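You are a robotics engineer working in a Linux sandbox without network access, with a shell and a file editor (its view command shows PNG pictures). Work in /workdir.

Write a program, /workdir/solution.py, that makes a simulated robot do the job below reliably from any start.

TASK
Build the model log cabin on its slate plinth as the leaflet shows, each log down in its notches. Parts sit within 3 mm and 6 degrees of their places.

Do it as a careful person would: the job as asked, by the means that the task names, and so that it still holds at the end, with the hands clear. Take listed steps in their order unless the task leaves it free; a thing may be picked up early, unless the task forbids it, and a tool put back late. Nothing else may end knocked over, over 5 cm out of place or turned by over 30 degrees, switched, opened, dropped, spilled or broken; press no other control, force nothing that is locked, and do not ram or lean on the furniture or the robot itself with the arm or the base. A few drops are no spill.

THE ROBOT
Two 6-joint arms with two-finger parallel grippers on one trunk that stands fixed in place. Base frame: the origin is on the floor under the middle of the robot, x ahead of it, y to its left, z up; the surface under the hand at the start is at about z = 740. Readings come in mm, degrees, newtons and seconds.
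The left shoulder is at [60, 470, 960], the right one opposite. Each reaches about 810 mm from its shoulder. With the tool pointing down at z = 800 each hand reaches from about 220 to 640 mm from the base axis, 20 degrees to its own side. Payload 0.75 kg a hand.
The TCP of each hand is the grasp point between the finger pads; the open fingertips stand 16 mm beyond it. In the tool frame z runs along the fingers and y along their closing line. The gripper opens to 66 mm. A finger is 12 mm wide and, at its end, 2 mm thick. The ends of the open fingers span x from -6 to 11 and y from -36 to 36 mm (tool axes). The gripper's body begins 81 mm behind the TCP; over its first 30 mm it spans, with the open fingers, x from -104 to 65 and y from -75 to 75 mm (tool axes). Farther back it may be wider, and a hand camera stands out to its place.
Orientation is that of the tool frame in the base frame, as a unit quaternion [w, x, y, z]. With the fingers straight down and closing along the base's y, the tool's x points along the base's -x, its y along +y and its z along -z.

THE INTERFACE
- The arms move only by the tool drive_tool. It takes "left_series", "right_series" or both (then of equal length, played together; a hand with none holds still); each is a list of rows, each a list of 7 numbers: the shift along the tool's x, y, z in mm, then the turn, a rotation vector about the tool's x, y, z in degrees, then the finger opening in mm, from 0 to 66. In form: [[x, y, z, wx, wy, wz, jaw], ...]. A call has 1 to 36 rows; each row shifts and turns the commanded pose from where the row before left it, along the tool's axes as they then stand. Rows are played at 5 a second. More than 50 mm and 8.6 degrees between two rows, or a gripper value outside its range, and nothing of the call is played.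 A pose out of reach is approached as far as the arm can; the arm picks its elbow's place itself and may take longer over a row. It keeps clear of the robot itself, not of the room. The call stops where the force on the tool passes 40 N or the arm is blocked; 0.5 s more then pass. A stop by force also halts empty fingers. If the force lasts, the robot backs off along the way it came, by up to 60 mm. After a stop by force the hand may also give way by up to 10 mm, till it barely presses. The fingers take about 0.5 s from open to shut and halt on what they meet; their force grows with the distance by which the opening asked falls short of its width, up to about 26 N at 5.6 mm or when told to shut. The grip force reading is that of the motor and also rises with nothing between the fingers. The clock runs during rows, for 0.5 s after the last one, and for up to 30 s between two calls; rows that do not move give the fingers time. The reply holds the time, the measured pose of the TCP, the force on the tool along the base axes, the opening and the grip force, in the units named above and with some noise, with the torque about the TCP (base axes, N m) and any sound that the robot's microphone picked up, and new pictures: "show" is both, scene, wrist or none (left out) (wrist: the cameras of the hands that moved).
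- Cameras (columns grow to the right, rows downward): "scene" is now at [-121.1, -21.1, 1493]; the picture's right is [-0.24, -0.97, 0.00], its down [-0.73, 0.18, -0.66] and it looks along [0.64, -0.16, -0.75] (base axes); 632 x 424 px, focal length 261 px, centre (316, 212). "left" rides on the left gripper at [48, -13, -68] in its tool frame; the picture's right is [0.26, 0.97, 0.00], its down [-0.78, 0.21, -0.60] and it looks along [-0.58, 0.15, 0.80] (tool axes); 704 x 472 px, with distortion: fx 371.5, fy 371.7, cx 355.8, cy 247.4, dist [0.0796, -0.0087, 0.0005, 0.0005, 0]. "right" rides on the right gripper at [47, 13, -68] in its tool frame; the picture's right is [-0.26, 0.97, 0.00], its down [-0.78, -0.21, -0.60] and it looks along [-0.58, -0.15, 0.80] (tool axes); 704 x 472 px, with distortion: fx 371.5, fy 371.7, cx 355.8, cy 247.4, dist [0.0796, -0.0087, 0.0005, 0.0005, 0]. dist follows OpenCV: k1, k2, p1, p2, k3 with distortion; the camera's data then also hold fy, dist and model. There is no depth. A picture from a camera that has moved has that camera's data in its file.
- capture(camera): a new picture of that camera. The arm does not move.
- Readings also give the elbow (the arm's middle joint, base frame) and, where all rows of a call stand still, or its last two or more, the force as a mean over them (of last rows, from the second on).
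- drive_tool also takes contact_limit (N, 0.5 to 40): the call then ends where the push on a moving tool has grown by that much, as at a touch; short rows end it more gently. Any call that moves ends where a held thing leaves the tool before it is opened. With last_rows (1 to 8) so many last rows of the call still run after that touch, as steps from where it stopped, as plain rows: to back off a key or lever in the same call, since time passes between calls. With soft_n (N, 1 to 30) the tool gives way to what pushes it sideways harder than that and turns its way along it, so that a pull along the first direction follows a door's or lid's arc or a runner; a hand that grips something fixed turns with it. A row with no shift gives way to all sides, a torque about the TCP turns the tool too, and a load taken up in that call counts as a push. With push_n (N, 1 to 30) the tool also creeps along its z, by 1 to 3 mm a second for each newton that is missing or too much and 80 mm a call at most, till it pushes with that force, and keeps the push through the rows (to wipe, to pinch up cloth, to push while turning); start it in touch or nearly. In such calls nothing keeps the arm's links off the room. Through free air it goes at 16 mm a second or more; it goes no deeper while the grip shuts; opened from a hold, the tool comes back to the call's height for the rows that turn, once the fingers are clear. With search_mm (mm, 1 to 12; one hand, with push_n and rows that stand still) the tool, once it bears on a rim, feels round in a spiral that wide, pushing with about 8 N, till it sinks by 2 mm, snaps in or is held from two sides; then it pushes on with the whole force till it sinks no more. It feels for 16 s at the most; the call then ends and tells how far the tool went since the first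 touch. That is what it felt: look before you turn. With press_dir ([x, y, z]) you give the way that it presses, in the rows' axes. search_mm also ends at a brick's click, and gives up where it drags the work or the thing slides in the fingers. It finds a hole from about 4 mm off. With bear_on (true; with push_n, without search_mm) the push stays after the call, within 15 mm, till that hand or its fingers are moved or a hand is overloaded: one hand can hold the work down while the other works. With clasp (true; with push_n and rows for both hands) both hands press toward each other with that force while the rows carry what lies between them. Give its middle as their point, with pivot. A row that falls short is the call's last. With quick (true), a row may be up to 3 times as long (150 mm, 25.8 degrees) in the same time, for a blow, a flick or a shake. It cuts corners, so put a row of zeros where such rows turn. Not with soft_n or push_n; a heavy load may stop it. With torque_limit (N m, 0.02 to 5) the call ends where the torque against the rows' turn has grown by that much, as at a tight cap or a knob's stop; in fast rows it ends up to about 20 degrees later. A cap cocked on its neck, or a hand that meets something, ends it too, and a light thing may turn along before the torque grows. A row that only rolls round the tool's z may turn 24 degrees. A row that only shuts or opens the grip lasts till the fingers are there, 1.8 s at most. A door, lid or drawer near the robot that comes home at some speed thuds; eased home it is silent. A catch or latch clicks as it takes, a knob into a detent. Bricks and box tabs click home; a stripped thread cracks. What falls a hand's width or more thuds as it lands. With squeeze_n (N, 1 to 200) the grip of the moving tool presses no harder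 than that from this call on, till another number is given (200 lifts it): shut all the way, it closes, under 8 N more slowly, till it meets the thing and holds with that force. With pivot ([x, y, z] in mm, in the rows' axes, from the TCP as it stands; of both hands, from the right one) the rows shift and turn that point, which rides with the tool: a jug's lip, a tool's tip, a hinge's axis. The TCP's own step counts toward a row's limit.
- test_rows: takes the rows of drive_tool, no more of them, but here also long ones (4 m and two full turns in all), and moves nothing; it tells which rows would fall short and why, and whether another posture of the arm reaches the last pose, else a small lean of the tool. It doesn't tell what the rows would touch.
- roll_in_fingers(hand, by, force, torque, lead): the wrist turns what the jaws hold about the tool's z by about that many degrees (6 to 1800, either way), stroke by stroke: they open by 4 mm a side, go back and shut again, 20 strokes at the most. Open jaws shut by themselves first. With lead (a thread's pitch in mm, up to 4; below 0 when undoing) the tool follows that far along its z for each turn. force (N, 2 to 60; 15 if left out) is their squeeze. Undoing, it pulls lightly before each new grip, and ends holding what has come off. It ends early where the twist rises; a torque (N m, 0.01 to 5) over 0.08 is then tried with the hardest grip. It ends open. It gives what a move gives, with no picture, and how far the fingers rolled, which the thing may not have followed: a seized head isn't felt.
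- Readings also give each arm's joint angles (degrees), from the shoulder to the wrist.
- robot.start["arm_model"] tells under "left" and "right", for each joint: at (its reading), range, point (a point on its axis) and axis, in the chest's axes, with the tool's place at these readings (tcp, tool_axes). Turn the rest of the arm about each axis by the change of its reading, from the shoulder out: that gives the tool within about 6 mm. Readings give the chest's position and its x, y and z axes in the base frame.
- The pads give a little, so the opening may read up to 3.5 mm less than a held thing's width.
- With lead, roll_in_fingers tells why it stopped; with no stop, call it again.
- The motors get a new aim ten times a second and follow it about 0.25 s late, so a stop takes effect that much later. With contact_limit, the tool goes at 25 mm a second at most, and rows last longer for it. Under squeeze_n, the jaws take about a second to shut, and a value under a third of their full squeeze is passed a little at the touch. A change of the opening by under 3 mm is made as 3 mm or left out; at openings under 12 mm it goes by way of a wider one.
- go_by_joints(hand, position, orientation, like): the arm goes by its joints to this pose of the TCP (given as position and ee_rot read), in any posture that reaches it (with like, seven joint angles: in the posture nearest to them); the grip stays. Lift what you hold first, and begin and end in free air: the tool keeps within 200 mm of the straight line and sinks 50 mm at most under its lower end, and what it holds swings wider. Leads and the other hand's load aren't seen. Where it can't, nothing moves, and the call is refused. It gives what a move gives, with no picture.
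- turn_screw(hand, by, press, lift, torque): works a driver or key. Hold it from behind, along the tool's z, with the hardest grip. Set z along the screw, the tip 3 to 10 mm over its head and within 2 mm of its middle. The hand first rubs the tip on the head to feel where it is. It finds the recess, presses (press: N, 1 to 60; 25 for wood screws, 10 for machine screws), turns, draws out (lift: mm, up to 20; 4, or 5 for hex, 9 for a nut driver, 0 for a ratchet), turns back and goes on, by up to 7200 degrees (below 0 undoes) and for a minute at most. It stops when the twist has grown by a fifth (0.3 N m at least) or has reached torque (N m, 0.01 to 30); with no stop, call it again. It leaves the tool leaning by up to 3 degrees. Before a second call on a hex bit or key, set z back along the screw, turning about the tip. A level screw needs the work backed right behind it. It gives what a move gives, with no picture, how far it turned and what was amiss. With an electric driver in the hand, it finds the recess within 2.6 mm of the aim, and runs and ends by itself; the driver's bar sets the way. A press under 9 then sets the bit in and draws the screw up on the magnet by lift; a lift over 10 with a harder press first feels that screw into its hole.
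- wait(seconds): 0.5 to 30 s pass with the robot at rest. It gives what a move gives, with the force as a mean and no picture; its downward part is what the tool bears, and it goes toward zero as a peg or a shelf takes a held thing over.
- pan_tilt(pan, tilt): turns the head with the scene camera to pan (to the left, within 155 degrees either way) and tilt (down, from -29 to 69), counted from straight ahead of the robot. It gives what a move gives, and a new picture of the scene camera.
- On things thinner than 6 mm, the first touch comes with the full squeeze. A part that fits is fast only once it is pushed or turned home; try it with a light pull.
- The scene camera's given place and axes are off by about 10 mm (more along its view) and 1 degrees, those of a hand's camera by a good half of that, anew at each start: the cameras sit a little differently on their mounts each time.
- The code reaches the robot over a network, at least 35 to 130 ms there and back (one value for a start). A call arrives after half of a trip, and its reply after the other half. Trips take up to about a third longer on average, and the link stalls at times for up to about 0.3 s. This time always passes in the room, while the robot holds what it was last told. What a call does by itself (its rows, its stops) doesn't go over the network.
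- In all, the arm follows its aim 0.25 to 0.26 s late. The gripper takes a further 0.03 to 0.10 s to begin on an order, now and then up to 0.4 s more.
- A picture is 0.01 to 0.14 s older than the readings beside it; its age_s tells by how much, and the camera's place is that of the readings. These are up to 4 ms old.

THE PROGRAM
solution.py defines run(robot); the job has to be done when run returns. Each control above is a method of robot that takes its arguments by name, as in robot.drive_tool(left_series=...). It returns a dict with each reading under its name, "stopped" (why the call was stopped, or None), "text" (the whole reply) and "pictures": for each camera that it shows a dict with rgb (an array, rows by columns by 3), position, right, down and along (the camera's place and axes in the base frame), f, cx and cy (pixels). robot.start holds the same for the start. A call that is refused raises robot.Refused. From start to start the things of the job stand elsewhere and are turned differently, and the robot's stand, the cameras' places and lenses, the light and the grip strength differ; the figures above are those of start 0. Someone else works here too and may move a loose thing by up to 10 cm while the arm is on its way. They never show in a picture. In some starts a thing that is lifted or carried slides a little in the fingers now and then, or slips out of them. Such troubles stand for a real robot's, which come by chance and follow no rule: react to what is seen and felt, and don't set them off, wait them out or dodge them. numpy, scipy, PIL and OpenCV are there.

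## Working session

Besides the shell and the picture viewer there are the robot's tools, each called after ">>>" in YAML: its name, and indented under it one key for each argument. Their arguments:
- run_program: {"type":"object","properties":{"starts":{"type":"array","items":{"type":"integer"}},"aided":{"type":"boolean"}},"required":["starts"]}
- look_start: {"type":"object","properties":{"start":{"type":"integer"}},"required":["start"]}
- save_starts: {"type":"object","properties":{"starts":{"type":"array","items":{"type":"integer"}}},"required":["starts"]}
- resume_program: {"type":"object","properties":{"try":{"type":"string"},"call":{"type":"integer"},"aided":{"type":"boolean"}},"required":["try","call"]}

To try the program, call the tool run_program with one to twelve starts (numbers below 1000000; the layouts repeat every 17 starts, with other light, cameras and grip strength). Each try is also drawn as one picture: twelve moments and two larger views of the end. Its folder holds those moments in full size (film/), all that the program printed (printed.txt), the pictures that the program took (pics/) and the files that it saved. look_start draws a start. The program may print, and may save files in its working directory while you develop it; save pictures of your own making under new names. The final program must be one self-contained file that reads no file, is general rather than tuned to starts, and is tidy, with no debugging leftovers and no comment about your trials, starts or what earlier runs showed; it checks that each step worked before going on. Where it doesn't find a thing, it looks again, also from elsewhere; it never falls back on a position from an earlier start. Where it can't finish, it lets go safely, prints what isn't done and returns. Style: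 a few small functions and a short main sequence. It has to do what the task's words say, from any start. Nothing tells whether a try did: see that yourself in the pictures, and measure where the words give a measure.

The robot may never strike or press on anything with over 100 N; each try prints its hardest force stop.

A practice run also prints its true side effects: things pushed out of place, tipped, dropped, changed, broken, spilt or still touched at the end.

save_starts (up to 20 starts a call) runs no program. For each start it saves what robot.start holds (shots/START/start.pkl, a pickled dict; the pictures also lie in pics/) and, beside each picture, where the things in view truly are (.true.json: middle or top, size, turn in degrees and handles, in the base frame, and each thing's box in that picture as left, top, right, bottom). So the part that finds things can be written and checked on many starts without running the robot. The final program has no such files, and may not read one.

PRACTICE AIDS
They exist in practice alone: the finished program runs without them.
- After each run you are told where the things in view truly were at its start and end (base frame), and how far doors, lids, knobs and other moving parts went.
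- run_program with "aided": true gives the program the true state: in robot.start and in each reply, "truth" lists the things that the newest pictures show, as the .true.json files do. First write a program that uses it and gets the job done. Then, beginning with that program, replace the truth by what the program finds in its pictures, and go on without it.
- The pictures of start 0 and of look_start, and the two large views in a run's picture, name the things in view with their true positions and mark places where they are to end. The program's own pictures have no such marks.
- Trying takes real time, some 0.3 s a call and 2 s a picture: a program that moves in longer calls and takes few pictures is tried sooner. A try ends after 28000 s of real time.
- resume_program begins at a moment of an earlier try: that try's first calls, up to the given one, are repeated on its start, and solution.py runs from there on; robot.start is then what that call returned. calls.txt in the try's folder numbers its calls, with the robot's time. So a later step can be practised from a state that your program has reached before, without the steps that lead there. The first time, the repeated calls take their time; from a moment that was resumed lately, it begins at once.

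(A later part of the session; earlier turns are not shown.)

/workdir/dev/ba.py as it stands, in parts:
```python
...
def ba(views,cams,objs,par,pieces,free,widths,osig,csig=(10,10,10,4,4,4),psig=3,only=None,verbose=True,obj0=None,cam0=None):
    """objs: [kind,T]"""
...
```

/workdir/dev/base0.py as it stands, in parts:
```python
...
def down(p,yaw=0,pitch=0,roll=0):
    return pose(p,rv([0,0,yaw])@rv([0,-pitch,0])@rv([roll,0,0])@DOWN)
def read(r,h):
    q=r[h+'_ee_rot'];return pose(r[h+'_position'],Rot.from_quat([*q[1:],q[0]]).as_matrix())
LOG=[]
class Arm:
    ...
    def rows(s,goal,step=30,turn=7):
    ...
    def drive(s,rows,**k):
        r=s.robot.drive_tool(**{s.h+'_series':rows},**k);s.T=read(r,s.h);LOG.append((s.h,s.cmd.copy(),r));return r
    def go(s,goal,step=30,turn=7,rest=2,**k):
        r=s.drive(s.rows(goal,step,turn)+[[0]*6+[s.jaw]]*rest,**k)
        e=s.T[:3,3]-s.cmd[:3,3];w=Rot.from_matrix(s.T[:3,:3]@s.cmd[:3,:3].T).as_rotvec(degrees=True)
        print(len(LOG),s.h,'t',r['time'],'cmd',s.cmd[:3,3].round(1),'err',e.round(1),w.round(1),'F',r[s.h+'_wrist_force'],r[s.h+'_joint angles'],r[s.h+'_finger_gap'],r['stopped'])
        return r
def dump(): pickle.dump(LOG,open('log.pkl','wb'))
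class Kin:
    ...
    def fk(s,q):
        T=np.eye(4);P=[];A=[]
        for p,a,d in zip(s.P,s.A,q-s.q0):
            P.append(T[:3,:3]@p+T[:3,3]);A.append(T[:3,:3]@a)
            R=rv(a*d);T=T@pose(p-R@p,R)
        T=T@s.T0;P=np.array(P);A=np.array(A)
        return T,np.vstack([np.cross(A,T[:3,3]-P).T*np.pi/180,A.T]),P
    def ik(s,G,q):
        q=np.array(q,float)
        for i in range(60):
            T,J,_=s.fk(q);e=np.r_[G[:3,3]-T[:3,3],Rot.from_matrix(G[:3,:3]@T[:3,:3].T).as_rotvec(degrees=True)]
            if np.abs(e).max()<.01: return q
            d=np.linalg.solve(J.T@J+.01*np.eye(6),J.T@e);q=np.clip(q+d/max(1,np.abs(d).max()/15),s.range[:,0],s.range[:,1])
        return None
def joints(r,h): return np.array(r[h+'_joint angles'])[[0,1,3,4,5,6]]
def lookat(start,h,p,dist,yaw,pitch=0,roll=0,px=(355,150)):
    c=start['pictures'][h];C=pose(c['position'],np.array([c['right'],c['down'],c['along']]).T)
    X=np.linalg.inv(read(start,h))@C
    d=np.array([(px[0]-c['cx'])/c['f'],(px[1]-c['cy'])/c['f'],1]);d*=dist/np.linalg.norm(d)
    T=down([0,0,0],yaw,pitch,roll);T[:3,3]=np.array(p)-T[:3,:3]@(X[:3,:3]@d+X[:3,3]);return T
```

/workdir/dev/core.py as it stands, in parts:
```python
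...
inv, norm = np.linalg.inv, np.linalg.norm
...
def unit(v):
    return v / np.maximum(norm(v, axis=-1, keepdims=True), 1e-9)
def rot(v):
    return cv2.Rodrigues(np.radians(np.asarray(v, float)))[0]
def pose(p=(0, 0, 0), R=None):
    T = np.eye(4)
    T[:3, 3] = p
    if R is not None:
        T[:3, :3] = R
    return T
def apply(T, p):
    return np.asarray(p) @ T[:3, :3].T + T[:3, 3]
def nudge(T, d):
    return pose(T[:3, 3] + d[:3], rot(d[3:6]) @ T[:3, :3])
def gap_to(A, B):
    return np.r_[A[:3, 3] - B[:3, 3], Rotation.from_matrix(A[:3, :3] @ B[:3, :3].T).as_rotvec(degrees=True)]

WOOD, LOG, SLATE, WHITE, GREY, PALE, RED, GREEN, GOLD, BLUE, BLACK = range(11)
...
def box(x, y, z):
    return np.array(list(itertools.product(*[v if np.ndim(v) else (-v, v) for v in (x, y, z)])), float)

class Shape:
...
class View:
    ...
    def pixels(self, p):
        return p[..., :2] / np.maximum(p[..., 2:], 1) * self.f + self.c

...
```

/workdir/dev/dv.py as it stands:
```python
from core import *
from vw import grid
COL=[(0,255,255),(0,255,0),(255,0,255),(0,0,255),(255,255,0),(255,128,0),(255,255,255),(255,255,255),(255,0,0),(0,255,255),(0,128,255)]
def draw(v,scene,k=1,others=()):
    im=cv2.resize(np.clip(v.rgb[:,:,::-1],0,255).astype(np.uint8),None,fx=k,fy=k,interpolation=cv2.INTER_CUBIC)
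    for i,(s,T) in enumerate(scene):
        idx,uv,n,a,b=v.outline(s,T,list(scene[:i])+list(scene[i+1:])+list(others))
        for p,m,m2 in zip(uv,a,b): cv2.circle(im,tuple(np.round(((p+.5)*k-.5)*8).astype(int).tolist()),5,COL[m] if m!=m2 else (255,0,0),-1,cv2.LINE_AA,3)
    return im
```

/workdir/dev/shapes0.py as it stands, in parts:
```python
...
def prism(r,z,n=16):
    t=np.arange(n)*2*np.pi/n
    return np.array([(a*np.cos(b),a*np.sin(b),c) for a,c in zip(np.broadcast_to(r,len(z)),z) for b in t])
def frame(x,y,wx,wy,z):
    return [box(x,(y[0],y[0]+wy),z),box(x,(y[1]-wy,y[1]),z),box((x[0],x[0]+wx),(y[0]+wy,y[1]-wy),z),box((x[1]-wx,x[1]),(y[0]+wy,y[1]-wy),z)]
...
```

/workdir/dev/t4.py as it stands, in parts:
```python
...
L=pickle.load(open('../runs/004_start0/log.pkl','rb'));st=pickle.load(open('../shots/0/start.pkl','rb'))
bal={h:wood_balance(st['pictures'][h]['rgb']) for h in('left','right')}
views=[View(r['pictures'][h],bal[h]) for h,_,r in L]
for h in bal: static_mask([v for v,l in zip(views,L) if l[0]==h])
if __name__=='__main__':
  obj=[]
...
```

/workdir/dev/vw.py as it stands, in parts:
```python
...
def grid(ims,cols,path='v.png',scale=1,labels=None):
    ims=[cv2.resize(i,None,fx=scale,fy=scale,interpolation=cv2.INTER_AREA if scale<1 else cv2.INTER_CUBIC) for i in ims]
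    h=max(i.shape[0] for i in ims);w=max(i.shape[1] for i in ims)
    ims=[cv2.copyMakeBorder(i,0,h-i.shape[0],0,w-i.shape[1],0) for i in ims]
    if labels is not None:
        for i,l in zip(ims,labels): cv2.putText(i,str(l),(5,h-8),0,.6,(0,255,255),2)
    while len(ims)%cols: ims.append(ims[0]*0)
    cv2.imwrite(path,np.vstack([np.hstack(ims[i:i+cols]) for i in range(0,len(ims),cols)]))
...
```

View /workdir/dev/v.png

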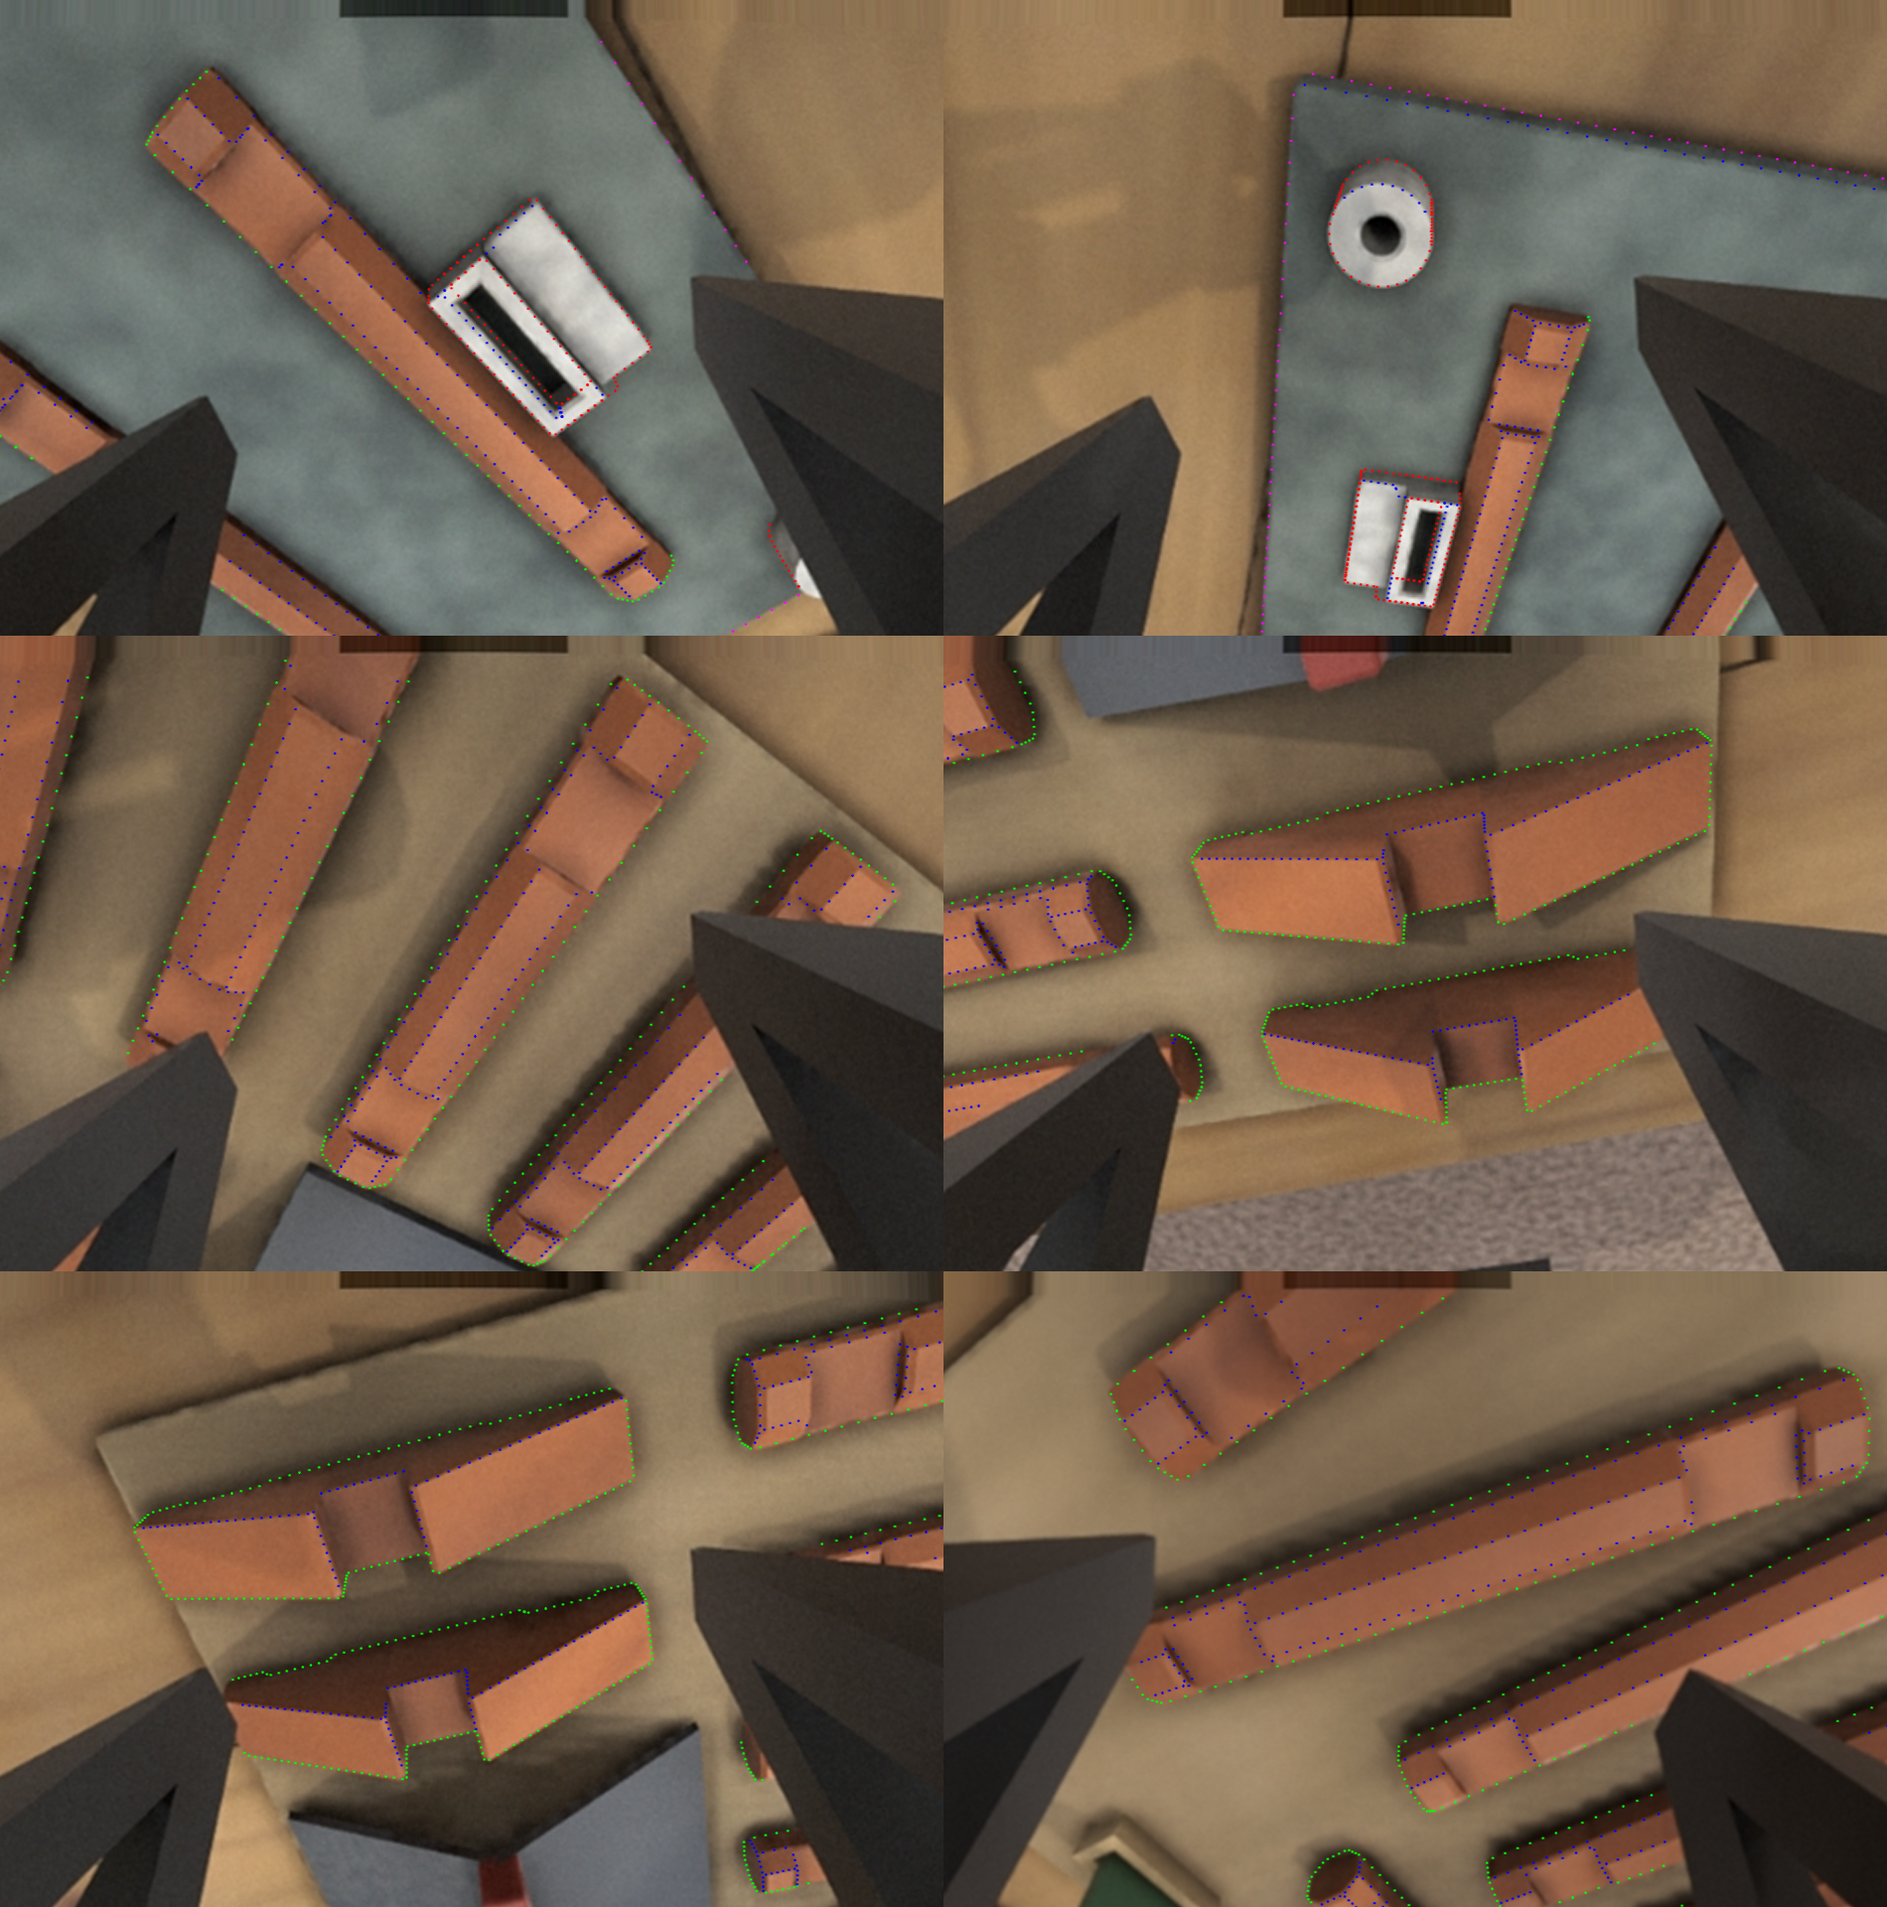

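```bash
cd /workdir/dev
cat > t5.py <<'EOF'
from core import *
import pickle,base0
from scipy.optimize import least_squares
np.set_printoptions(suppress=True,linewidth=170,precision=2)
L=pickle.load(open('../runs/004_start0/log.pkl','rb'));st=pickle.load(open('../shots/0/start.pkl','rb'))
cams,obj,par=pickle.load(open('ba0.pkl','rb'))
for h in('right','left'):
    K=base0.Kin(st,h);I=[i for i,l in enumerate(L) if l[0]==h]
    c=st['pictures'][h];X0=inv(base0.read(st,h))@pose(c['position'],Rotation.from_matrix(np.array([c['right'],c['down'],c['along']]).T).as_matrix())
    Q=np.array([K.ik(base0.read(L[i][2],h),base0.joints(L[i][2],h)) for i in I]);QC=np.array([K.ik(L[i][1],q) for i,q in zip(I,Q)])
    dQ=np.sign(np.diff(np.vstack([K.q0,Q]),axis=0))
    def grav(q):
        T,J,P=K.fk(q);A=J[3:].T;ms=[(1,(P[1]+P[2])/2,.8),(2,P[3],.7),(4,(P[5]+T[:3,3])/2,.8)]
        return np.array([sum(np.cross(c-P[j],[0,0,-9.81*m/1000])@A[j] for k,c,m in ms if k>=j) for j in range(6)])
    G=np.array([grav(q) for q in Q])
    def res(x,mode):
        X=nudge(X0,x[:6]);out=[]
        for q,i,g,d in zip(Q,I,G,dQ):
            dq=x[6:12]*(mode>0)+x[12:18]*g*(mode>1)+x[18:24]*d*(mode>2)+x[30:36]*(q-Q.mean(0))/57*(mode>4)
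            B=nudge(np.eye(4),x[24:30]*(mode>3))
            out.append(gap_to(cams[i],B@K.fk(q+dq)[0]@X))
        return np.array(out)
    print(h,'raw',res(np.zeros(36),0).mean(0),res(np.zeros(36),0).std(0))
    for mode in range(6):
        s=least_squares(lambda x:np.r_[(res(x,mode)*[1,1,1,3,3,3]).ravel(),x*.1],np.zeros(36),loss='soft_l1')
        print(mode,res(s.x,mode).std(0));print(s.x.reshape(-1,6)[:mode+1]) if mode in(1,3,5) else 0
EOF
python3 t5.py
cat > t6.py <<'EOF'
from t4 import *
cams,obj,par=pickle.load(open('ba0.pkl','rb'))
def ortho(i,o,u,v,ru,rv_,k,tick=10):
    U,V=np.meshgrid(np.arange(ru[0],ru[1],1/k),np.arange(rv_[1],rv_[0],-1/k))
    P=np.array(o)+U[...,None]*np.array(u)+V[...,None]*np.array(v)
    im=np.clip(cv2.remap(views[i].rgb,views[i].pixels(apply(inv(cams[i]),P)).astype(np.float32),None,cv2.INTER_CUBIC),0,255).astype(np.uint8)[:,:,::-1].copy()
    for a in range(int(np.ceil(ru[0]/tick))*tick,ru[1],tick):
        cv2.putText(im,str(a),(int((a-ru[0])*k)-10,12),0,.4,(0,255,255))
        for b in range(int(np.ceil(rv_[0]/tick))*tick,rv_[1],tick):
            cv2.circle(im,(int((a-ru[0])*k),int((rv_[1]-b)*k)),1,(255,255,0));cv2.putText(im,str(b),(0,int((rv_[1]-b)*k)+4),0,.4,(0,255,255))
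    return im
def tri(*obs):
    A=0;B=0;R=[]
    for i,u,v in obs:
        c=L[i][2]['pictures'][L[i][0]];K=np.array([[c['f'],0,c['cx']],[0,c['fy'],c['cy']],[0,0,1]])
        u=(u%633.6)/.9;v=(v%425)/.9
        d=unit(cams[i][:3,:3]@np.r_[cv2.undistortPoints(np.array([[[u,v]]]),K,c['dist'])[0,0],1]);M=np.eye(3)-np.outer(d,d);A=A+M;B=B+M@cams[i][:3,3];R.append((M,cams[i][:3,3]))
    p=np.linalg.solve(A,B);return p.round(1),max(norm(M@(p-c)) for M,c in R).round(1)
if __name__=='__main__':
  for n,o in dict(eave_nl=[(21,184,498),(29,1063,1482),(15,886,1516)],eave_fl=[(23,1678,650),(27,1697,1017),(25,230,1063),(26,906,1056)],eave_nr=[(23,1429,459),(29,878,1521),(18,1138,118)],eave_fr=[(25,133,890),(23,1527,683)],
   apex_f=[(27,1595,1082),(26,855,998),(23,1603,699)],s1=[(26,883,956),(27,1549,1067),(22,1014,683)],s2=[(26,967,1015),(27,1604,996),(22,1014,628)],bar_f=[(26,971,994),(27,1577,994)],bar_n=[(22,810,530),(23,1511,437)],
   flagtop=[(41,1072,822),(43,327,1118),(44,934,1091),(48,357,1531),(50,869,1668)],flagbase=[(41,1051,627),(43,355,934),(44,963,914),(48,322,1379),(50,887,1500)],
   gold0=[(41,1064,740),(43,335,1049),(50,876,1595)],blue0=[(41,1066,764),(43,333,1071),(50,874,1618)],blue1=[(41,1069,792),(43,330,1094),(50,872,1643)],
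   cap=[(40,305,594),(41,946,603),(50,991,1466),(48,1472,1360)],capc=[(40,268,595),(41,918,620)],foot=[(40,313,512),(41,970,517)],door1=[(42,1438,469),(50,1140,1345)],door2=[(42,1511,552),(50,1062,1407)]).items(): print(n,*tri(*o))
  grid([ortho(i,[0,0,749],X,Y,(200,660),r,1.3,50) for i,r in((31,(-750,-300)),(32,(-150,300)),(45,(-150,300)))],3)
EOF
python3 t6.py
```

```text
right raw [ 3.65 -2.08  5.24 -0.08  1.94 -0.93] [1.82 2.92 2.01 1.37 0.52 0.25]
0 [2.1  2.77 2.02 1.47 1.13 0.23]
1 [1.28 2.93 1.84 0.42 0.37 0.15]
[[ 0.63  0.58 -4.29  0.32 -0.08 -0.15]
 [-0.74  1.13 -1.87  0.57  3.02  0.2 ]]
2 [1.27 2.92 1.66 0.43 0.36 0.14]
3 [1.29 2.79 1.63 0.44 0.37 0.16]
[[ 0.64  0.49 -5.62  0.32 -0.13 -0.12]
 [-0.73  1.76 -1.89  0.6   2.75  0.15]
 [-0.   -0.08  0.05  0.01  0.58 -0.  ]
 [-0.06 -0.01  0.03  0.09  0.01 -0.06]]
4 [0.98 1.24 1.61 0.36 0.37 0.13]
5 [0.94 1.21 1.61 0.36 0.36 0.13]
[[ 0.12  0.97 -5.06  0.31 -0.12 -0.19]
 [-1.79  1.28 -0.58  0.68  2.07  0.6 ]
 [-0.   -0.14  0.19 -0.15 -0.07 -0.  ]
 [-0.02 -0.01  0.   -0.    0.   -0.05]
 [ 0.84 -3.04  0.91 -0.05 -0.32  1.49]
 [ 0.05  0.85  0.27 -0.15  0.1   0.03]]
left raw [-4.39 -8.43 -0.08 -1.17 -1.17 -0.34] [1.74 1.63 1.84 0.61 0.55 0.36]
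0 [3.14 2.33 0.94 0.97 0.79 0.36]
1 [0.85 1.27 0.93 0.12 0.13 0.11]
[[-2.94 -1.6   1.84 -0.04  0.76  0.77]
 [ 0.84 -0.89  1.18 -0.14 -2.64  1.2 ]]
2 [0.67 1.21 0.48 0.19 0.12 0.09]
3 [0.56 1.07 0.52 0.2  0.15 0.09]
[[-3.9  -1.59  2.46 -0.06  0.66  0.86]
 [ 0.82 -1.97  1.62 -0.05 -2.57  1.28]
 [ 0.    0.13 -0.07  1.3  -0.02 -0.  ]
 [ 0.04 -0.02 -0.04  0.08 -0.    0.04]]
4 [0.28 0.26 0.27 0.07 0.14 0.07]
5 [0.26 0.27 0.26 0.07 0.13 0.06]
[[-4.86 -0.2   2.74  0.12  0.81  0.68]
 [ 2.06 -0.72 -0.68 -0.36 -1.76  0.48]
 [-0.    0.05  0.04 -0.   -0.61  0.  ]
 [ 0.01  0.    0.01  0.01  0.02  0.01]
 [-0.34  1.67 -1.88  0.19  0.34  1.99]
 [ 0.09 -0.07 -0.06 -0.23 -0.41 -0.07]]
eave_nl [ 369.8 -524.8  752.1] 0.6
eave_fl [ 548.9 -531.6  751.6] 2.6
eave_nr [ 362.2 -663.   752.4] 0.5
eave_fr [ 541.6 -671.4  758.7] 0.6
apex_f [ 546.5 -602.   795.9] 2.2
s1 [ 523.4 -619.8  805.2] 2.4
s2 [ 493.7 -583.6  808.7] 1.8
bar_f [ 488.6 -594.2  808.7] 1.2
bar_n [ 365.3 -601.   806.1] 0.1
flagtop [515.6 -20.2 876.6] 1.3
flagbase [516.2 -19.7 768.2] 0.9
gold0 [516.9 -20.9 839.9] 0.9
blue0 [516.7 -20.5 852.3] 0.3
blue1 [516.3 -20.2 864.9] 0.4
cap [466.4 -43.4 785.9] 97.7
capc [4.184e+02 1.000e-01 8.165e+02] 5.1
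foot [433.9   3.5 751.1] 0.6
door1 [353.3 -25.7 808.7] 0.3
door2 [386.1 -24.3 809. ] 0.5
```

View /workdir/dev/v.png

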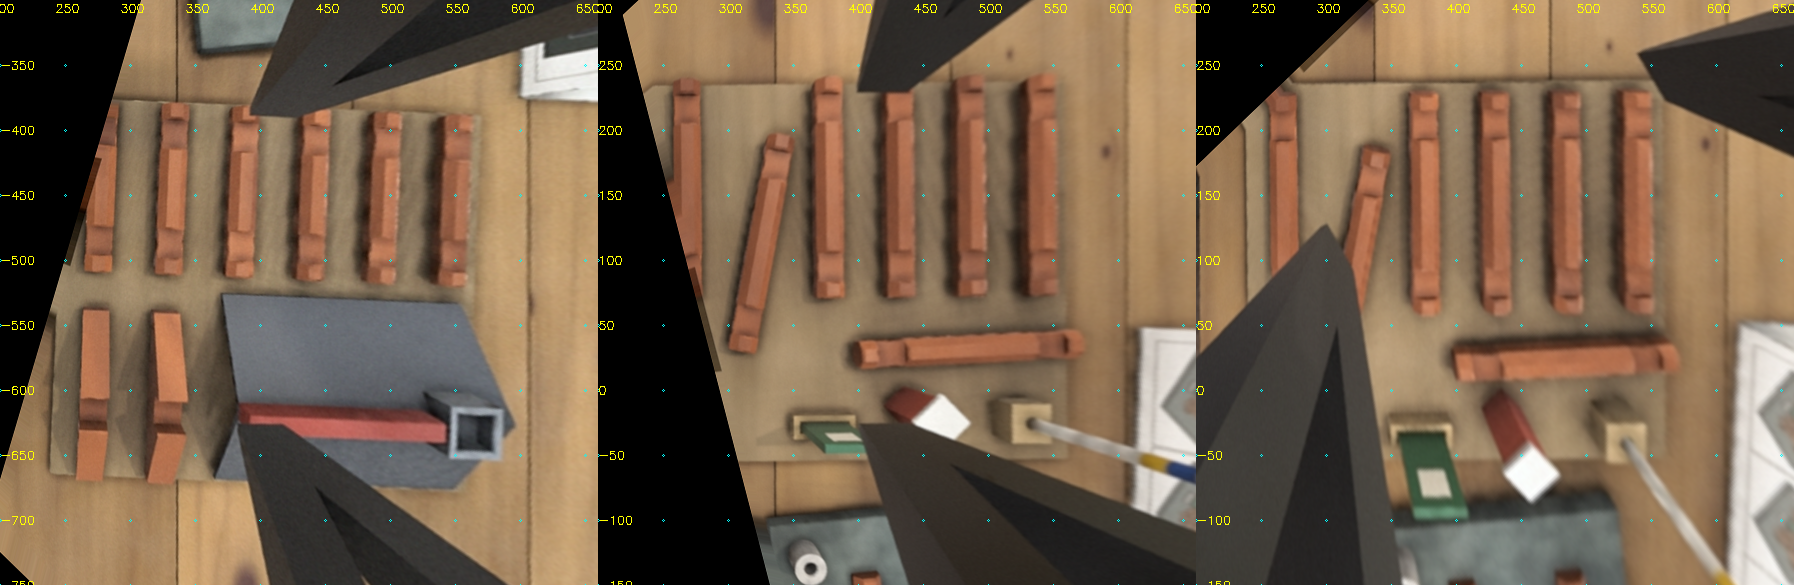

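```bash
cd /workdir/dev && cat > shapes1.py <<'EOF'
from shapes0 import *
import shapes0
PAR1=dict(rl=90.,rw=69.3,re=3.,rh=43.,bx0=-90.,bx1=34.,bw=5.5,bh=60.,cx=53.,co=16.8,ci=12.5,ch=58.,cz=44.,
 mw=10.5,mh=43.,mc=13.,mt=47.,tw=16.5,tt=3.,th=60.,ww=8.,wz0=33.,wz1=49.,hx=21.5,hy=8.,hz=10.,
 fr=3.,f0=91.,f1=103.,f2=115.,f3=127.,fb=5.,qx=13.,qz=19.,tx=160.,ty=146.,ux=160.,uy=146.,tz=9.,dz0=13.)
def pieces(kind,p):
    if kind=='roof':
        o=[]
        for s in(1,-1): o.append((GREY,np.array([(x,s*y,z) for x in(-p['rl'],p['rl']) for y,z in((0,p['rh']),(p['rw'],p['re']),(p['rw']-1.7,0),(0,p['rh']-4))])))
        o.append((RED,box((p['bx0'],p['bx1']),p['bw'],(p['rh']-4,p['bh']))))
        c,a,w=p['cx'],p['co'],p['co']-p['ci']
        o+=[(PALE,v) for v in frame((c-a,c+a),(-a,a),w,w,(p['rh']-10,p['ch']))]
        o.append((PALE,box((c-a+w,c+a-w),a-w,(p['rh']-10,p['cz']))))
        return o
    if kind=='chimney': return [(RED,box(p['mw'],p['mw'],(0,p['mh']))),(WHITE,box(p['mc'],p['mc'],(p['mh'],p['mt'])))]
    if kind=='door': return [(GREEN,box(p['tw'],p['tt'],(0,p['th']))),(WHITE,box(p['ww'],p['tt']+.05,(p['wz0'],p['wz1'])))]
    if kind=='holder': return [(WOOD,v) for v in frame((-p['hx'],p['hx']),(-p['hy'],p['hy']),3.5,3.5,(0,p['hz']))]
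    if kind=='block': return [(WOOD,box(p['qx'],p['qx'],(0,p['qz'])))]
    if kind=='flag':
        t=np.radians([-75,-45,-15,15,45,75])
        return [(m,prism(p['fr'],z,12)) for m,z in((WHITE,(0,p['f0'])),(GOLD,(p['f0'],p['f1'])),(BLUE,(p['f1'],p['f2'])),(WHITE,(p['f2'],p['f3']-3)))]+[(GOLD,prism(p['fb']*np.cos(t),p['f3']+p['fb']*np.sin(t),12))]
    if kind=='trayl': return [(WOOD,box(p['tx'],p['ty'],(0,p['tz'])))]
    if kind=='trayr': return [(WOOD,box(p['ux'],p['uy'],(0,p['tz'])))]
    o=shapes0.pieces(kind,p)
    if kind=='plinth':
        o.append((BLACK,prism(p['kh'],(p['kz']-1,p['kz']+.02))+[p['kx'],p['ky'],0]))
    return o
EOF
cat > t7.py <<'EOF'
from t4 import *
from shapes1 import *
cams,obj,par=pickle.load(open('ba0.pkl','rb'))
tr=json.load(open('../shots/0/pics/000_scene.true.json'))['things']
o0=[pose([*x['centre'][:2],o[1][2,3]],rot([0,0,x['yaw']])) for x,o in zip(tr,obj)]
osig=[(.3,.3,.1,.01,.01,.3)]*len(obj)
par.update(PAR1);par.update(dy1=-54.5,dwx=3.5,dw=3.5,kh=4.4,gn=11.5,gb=10.7,nt=11.5,nw=10.5,nz=4.9,gu=4.75)
for k,p,y in(('roof',(455.6,-597.6,749.3),-2.4),('chimney',(436,-11,749.3),50),('door',(369.7,-22,749.3),1),('holder',(369.7,-22,749.3),1),('flag',(516.3,-20.2,749.3),0),('block',(516.3,-20.2,749.3),1),('trayl',(399,91,740),.6),('trayr',(404,-526,740),-2.4)):
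    obj.append([k,pose(p,rot([0,0,y]))]);o0.append(obj[-1][1].copy());osig.append((3,3,.1)+((1,1,3) if k in('door','flag') else (.01,.01,3)))
ba(views,cams,obj,par,pieces,[f for f in PAR1 if f not in 'bx0 re fr fb tt cz tz f3 ci'.split()],(4,3,3),osig,obj0=o0,verbose=False)
ba(views,cams,obj,par,pieces,[f for f in par if f not in('lv','bx0','dz0')],(1.5,1.5,1,1,.7,.7),osig,obj0=o0,verbose=False)
pickle.dump((cams,obj,par),open('ba1.pkl','wb'))
for k,T in obj[:3]+obj[13:]: print(k,gap_to(T,np.eye(4)).round(2))
S={k:Shape(pieces(k,par)) for k,_ in obj}
grid([draw(views[i],[(S[k],inv(cams[i])@T) for k,T in obj],2)[y:y+600,x:x+620] for i,x,y in((26,400,0),(29,450,380),(50,480,0),(48,500,0),(42,330,0),(7,500,0))],3)
EOF
time python3 t7.py; sed -i 's/ba0/ba1/' t5.py; python3 t5.py | grep -v '^ *\[\[\?'
```

```text
per view [0.82 0.8  0.81 0.8  0.82 0.82 0.81 0.82 0.81 0.82 0.8  0.8  0.77 0.79
 0.77 0.76 0.78 0.74 0.79 0.8  0.78 0.8  0.78 0.78 0.79 0.81 0.8  0.78
 0.78 0.77 0.76 0.8  0.76 0.77 0.79 0.77 0.77 0.72 0.79 0.79 0.79 0.72
 0.71 0.67 0.75 0.77 0.79 0.77 0.78 0.77 0.76 0.71 0.77 0.77 0.79]
rl=90.19(0.12) rw=70.58(0.10) rh=48.46(0.29) bx1=31.88(0.26) bw=5.78(0.13) bh=62.26(0.27) cx=52.46(0.19) co=16.08(0.08) ch=60.81(0.31) mw=10.88(0.05) mh=43.99(0.22) mc=12.90(0.09) mt=47.38(0.20) tw=16.58(0.08) th=57.23(0.21) ww=9.34(0.12) wz0=34.86(0.27) wz1=51.00(0.26) hx=21.87(0.41) hy=8.01(0.36) hz=9.61(0.54) f0=91.50(0.26) f1=103.14(0.24) f2=115.75(0.22) qx=13.00(3.00) qz=19.00(3.00) tx=160.00(3.00) ty=146.00(3.00) ux=160.00(3.00) uy=146.00(2.76) dz0=13.00(3.00)
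per view [0.71 0.71 0.71 0.7  0.72 0.71 0.72 0.71 0.7  0.72 0.66 0.7  0.64 0.68
 0.65 0.6  0.63 0.62 0.7  0.7  0.67 0.71 0.69 0.67 0.67 0.72 0.7  0.68
 0.71 0.69 0.64 0.69 0.65 0.66 0.65 0.65 0.61 0.65 0.69 0.7  0.66 0.65
 0.62 0.59 0.68 0.65 0.69 0.66 0.68 0.65 0.67 0.64 0.69 0.64 0.66]
lw=9.85(0.01) lh=9.32(0.02) lf=4.49(0.01) nl=58.06(0.02) ns=40.16(0.01) nw=10.77(0.02) nt=10.43(0.02) nz=5.05(0.02) pz=12.68(0.06) sz=0.48(0.04) px=119.88(0.03) py=94.84(0.03) oy=12.29(0.03) ox=-0.04(0.03) kx=-97.08(0.04) ky=-72.12(0.04) kr=11.12(0.02) kz=31.31(0.08) kh=4.33(0.04) dx=21.52(0.04) dy0=-38.70(0.04) dy1=-54.10(0.05) dz=23.10(0.07) dw=4.24(0.04) dwx=3.98(0.08) ex=21.34(0.05) ey=-68.27(0.05) ez=18.07(0.08) gw=9.65(0.01) gh=44.73(0.08) ge=13.47(0.08) gn=10.72(0.03) gb=10.96(0.08) gz=28.89(0.10) gl=62.43(0.04) gu=3.06(0.13) rl=90.28(0.04) rw=70.21(0.04) re=4.27(0.12) rh=47.92(0.13) bx1=31.84(0.08) bw=5.69(0.02) bh=62.77(0.11) cx=52.07(0.05) co=16.09(0.02) ci=11.47(0.03) ch=60.83(0.12) cz=48.90(0.18) mw=10.92(0.02) mh=43.48(0.08) mc=12.97(0.02) mt=46.94(0.07) tw=16.69(0.03) tt=2.86(0.02) th=57.52(0.11) ww=9.33(0.04) wz0=34.98(0.13) wz1=51.08(0.13) hx=22.83(0.03) hy=8.70(0.03) hz=10.17(0.07) fr=4.15(0.02) f0=92.14(0.13) f1=103.71(0.13) f2=116.30(0.13) f3=126.89(0.14) fb=4.88(0.06) qx=13.99(0.02) qz=19.54(0.08) tx=160.24(2.17) ty=145.70(2.12) ux=159.52(1.02) uy=145.96(2.12) tz=8.15(0.12)
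plinth [ 4.3615e+02 -2.1137e+02  7.4349e+02 -1.0000e-02 -1.0000e-02 -8.4520e+01]
short [ 277.32 -443.48  758.44    0.     -0.    -92.54]
long [268.39 149.45 758.68  -0.    -0.   -89.38]
gable [ 2.7078e+02 -5.9746e+02  7.4940e+02 -0.0000e+00 -1.0000e-02 -9.2410e+01]
gable [ 322.85 -599.65  749.4    -0.     -0.    -92.42]
long [ 4.7482e+02  3.2360e+01  7.5869e+02 -1.0000e-02 -0.0000e+00 -1.7710e+02]
roof [ 456.43 -598.5   749.53   -0.      0.     -2.46]
chimney [433.57 -12.15 749.99  -0.    -0.    44.38]
door [ 3.7044e+02 -2.5930e+01  7.4931e+02 -1.2000e-01  1.5000e-01  6.9000e-01]
holder [ 3.7051e+02 -2.5730e+01  7.4901e+02  0.0000e+00  0.0000e+00  6.5000e-01]
flag [ 5.1597e+02 -2.0280e+01  7.4930e+02  6.0000e-02 -6.0000e-02 -4.0000e-02]
block [ 5.1586e+02 -2.0390e+01  7.4925e+02 -0.0000e+00 -0.0000e+00  5.2000e-01]
trayl [ 3.9924e+02  9.1310e+01  7.4010e+02 -0.0000e+00 -0.0000e+00  5.6000e-01]
trayr [ 403.2  -526.01  739.91   -0.      0.     -2.4 ]
right raw [ 3.83 -1.82  5.25 -0.13  2.01 -0.93] [1.48 2.8  1.49 1.28 0.37 0.21]
0 [1.65 2.74 1.5  1.44 1.07 0.2 ]
1 [1.08 2.95 1.25 0.2  0.1  0.1 ]
2 [1.05 2.95 0.79 0.22 0.12 0.08]
3 [1.07 2.88 0.8  0.21 0.12 0.1 ]
4 [0.45 0.48 0.25 0.12 0.08 0.06]
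5 [0.38 0.46 0.27 0.12 0.09 0.06]
left raw [-4.4  -8.69 -0.17 -1.17 -1.16 -0.32] [1.75 1.63 1.89 0.62 0.53 0.36]
0 [3.15 2.24 0.88 0.98 0.76 0.35]
1 [0.58 1.19 0.76 0.11 0.11 0.11]
2 [0.47 1.07 0.47 0.16 0.11 0.07]
3 [0.41 0.99 0.48 0.16 0.13 0.07]
4 [0.15 0.14 0.15 0.04 0.07 0.06]
5 [0.11 0.15 0.14 0.04 0.06 0.05]
real	0m38.833s
user	1m4.932s
sys	0m0.604s
```

View /workdir/dev/v.png

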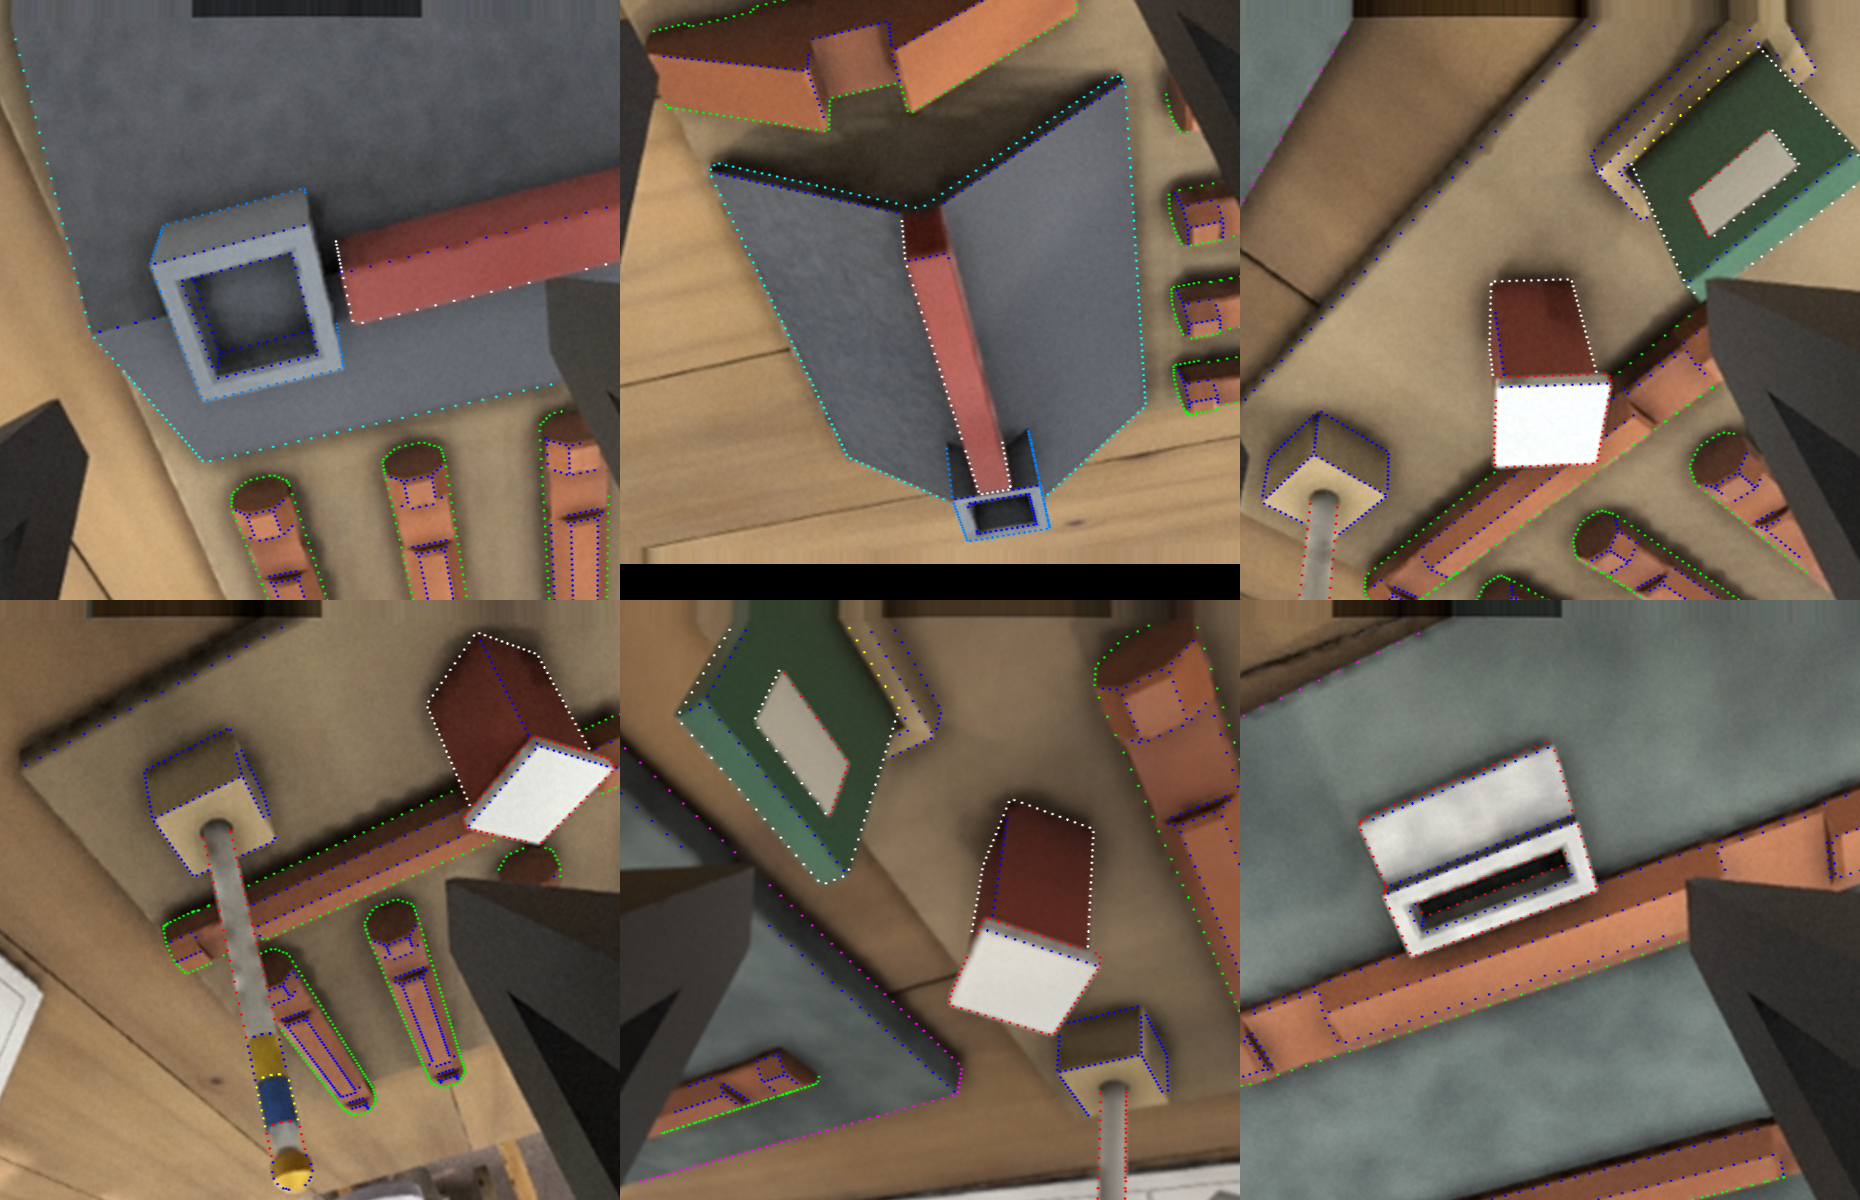

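```bash
cd /workdir/dev
cat > exp2.py <<'EOF'
def run(robot):
    A={h:Arm(robot,h) for h in('left','right')};R,L=A['right'],A['left']
    K={h:Kin(robot.start,h) for h in A}
    L.go(down([450,330,950],-30));R.go(down([560,-640,950],0))
    for g in (66,50,34,20,8,0,30):
        L.jaw=R.jaw=g
        r=robot.drive_tool(left_series=[[0]*6+[g]]*3,right_series=[[0]*6+[g]]*3,show='wrist');LOG.append(('both',None,r))
    R.go(down([330,-90,960],0))
    L.go(lookat(robot.start,'left',[330,-90,1000],260,-75,54,px=(355,200)))
    for y in (0,45,90,135,180):
        R.go(down([330,-90,960],y));LOG.append(('left',None,robot.capture(camera='left')))
    L.go(down([330,250,960],0))
    rng=np.random.default_rng(1);k=K['right']
    for p,yaw in(([430,-200,900],0),([330,-330,900],90),([520,-120,900],60)):
        r=R.go(down(p,yaw));q=k.ik(R.cmd,joints(r,'right'))
        sg=np.ones(6)
        for rep in range(4):
            sg=-sg if rep!=2 else np.array([1,-1,1,-1,1,-1.])
            for s in (2,0,.05,.05,.05,.1,.1,.3,1):
                q=q+sg*s;R.go(k.fk(q)[0],rest=1)
        for rep in range(3):
            q=q+rng.normal(0,.5,6);rows=[]
            for i in range(12): rows+=R.rows(k.fk(q+(-1)**i*np.array([.9,1.6,1.6,.8,.8,.8])*(1-i/12))[0],50,8)
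            rows+=R.rows(k.fk(q)[0]);R.drive(rows)
    dump()
EOF
cat base0.py exp2.py | sed 's/^        print(len(LOG).*/        if r["stopped"]: print(len(LOG),r["stopped"])/' > ../solution.py
```

```text
(no output)
```

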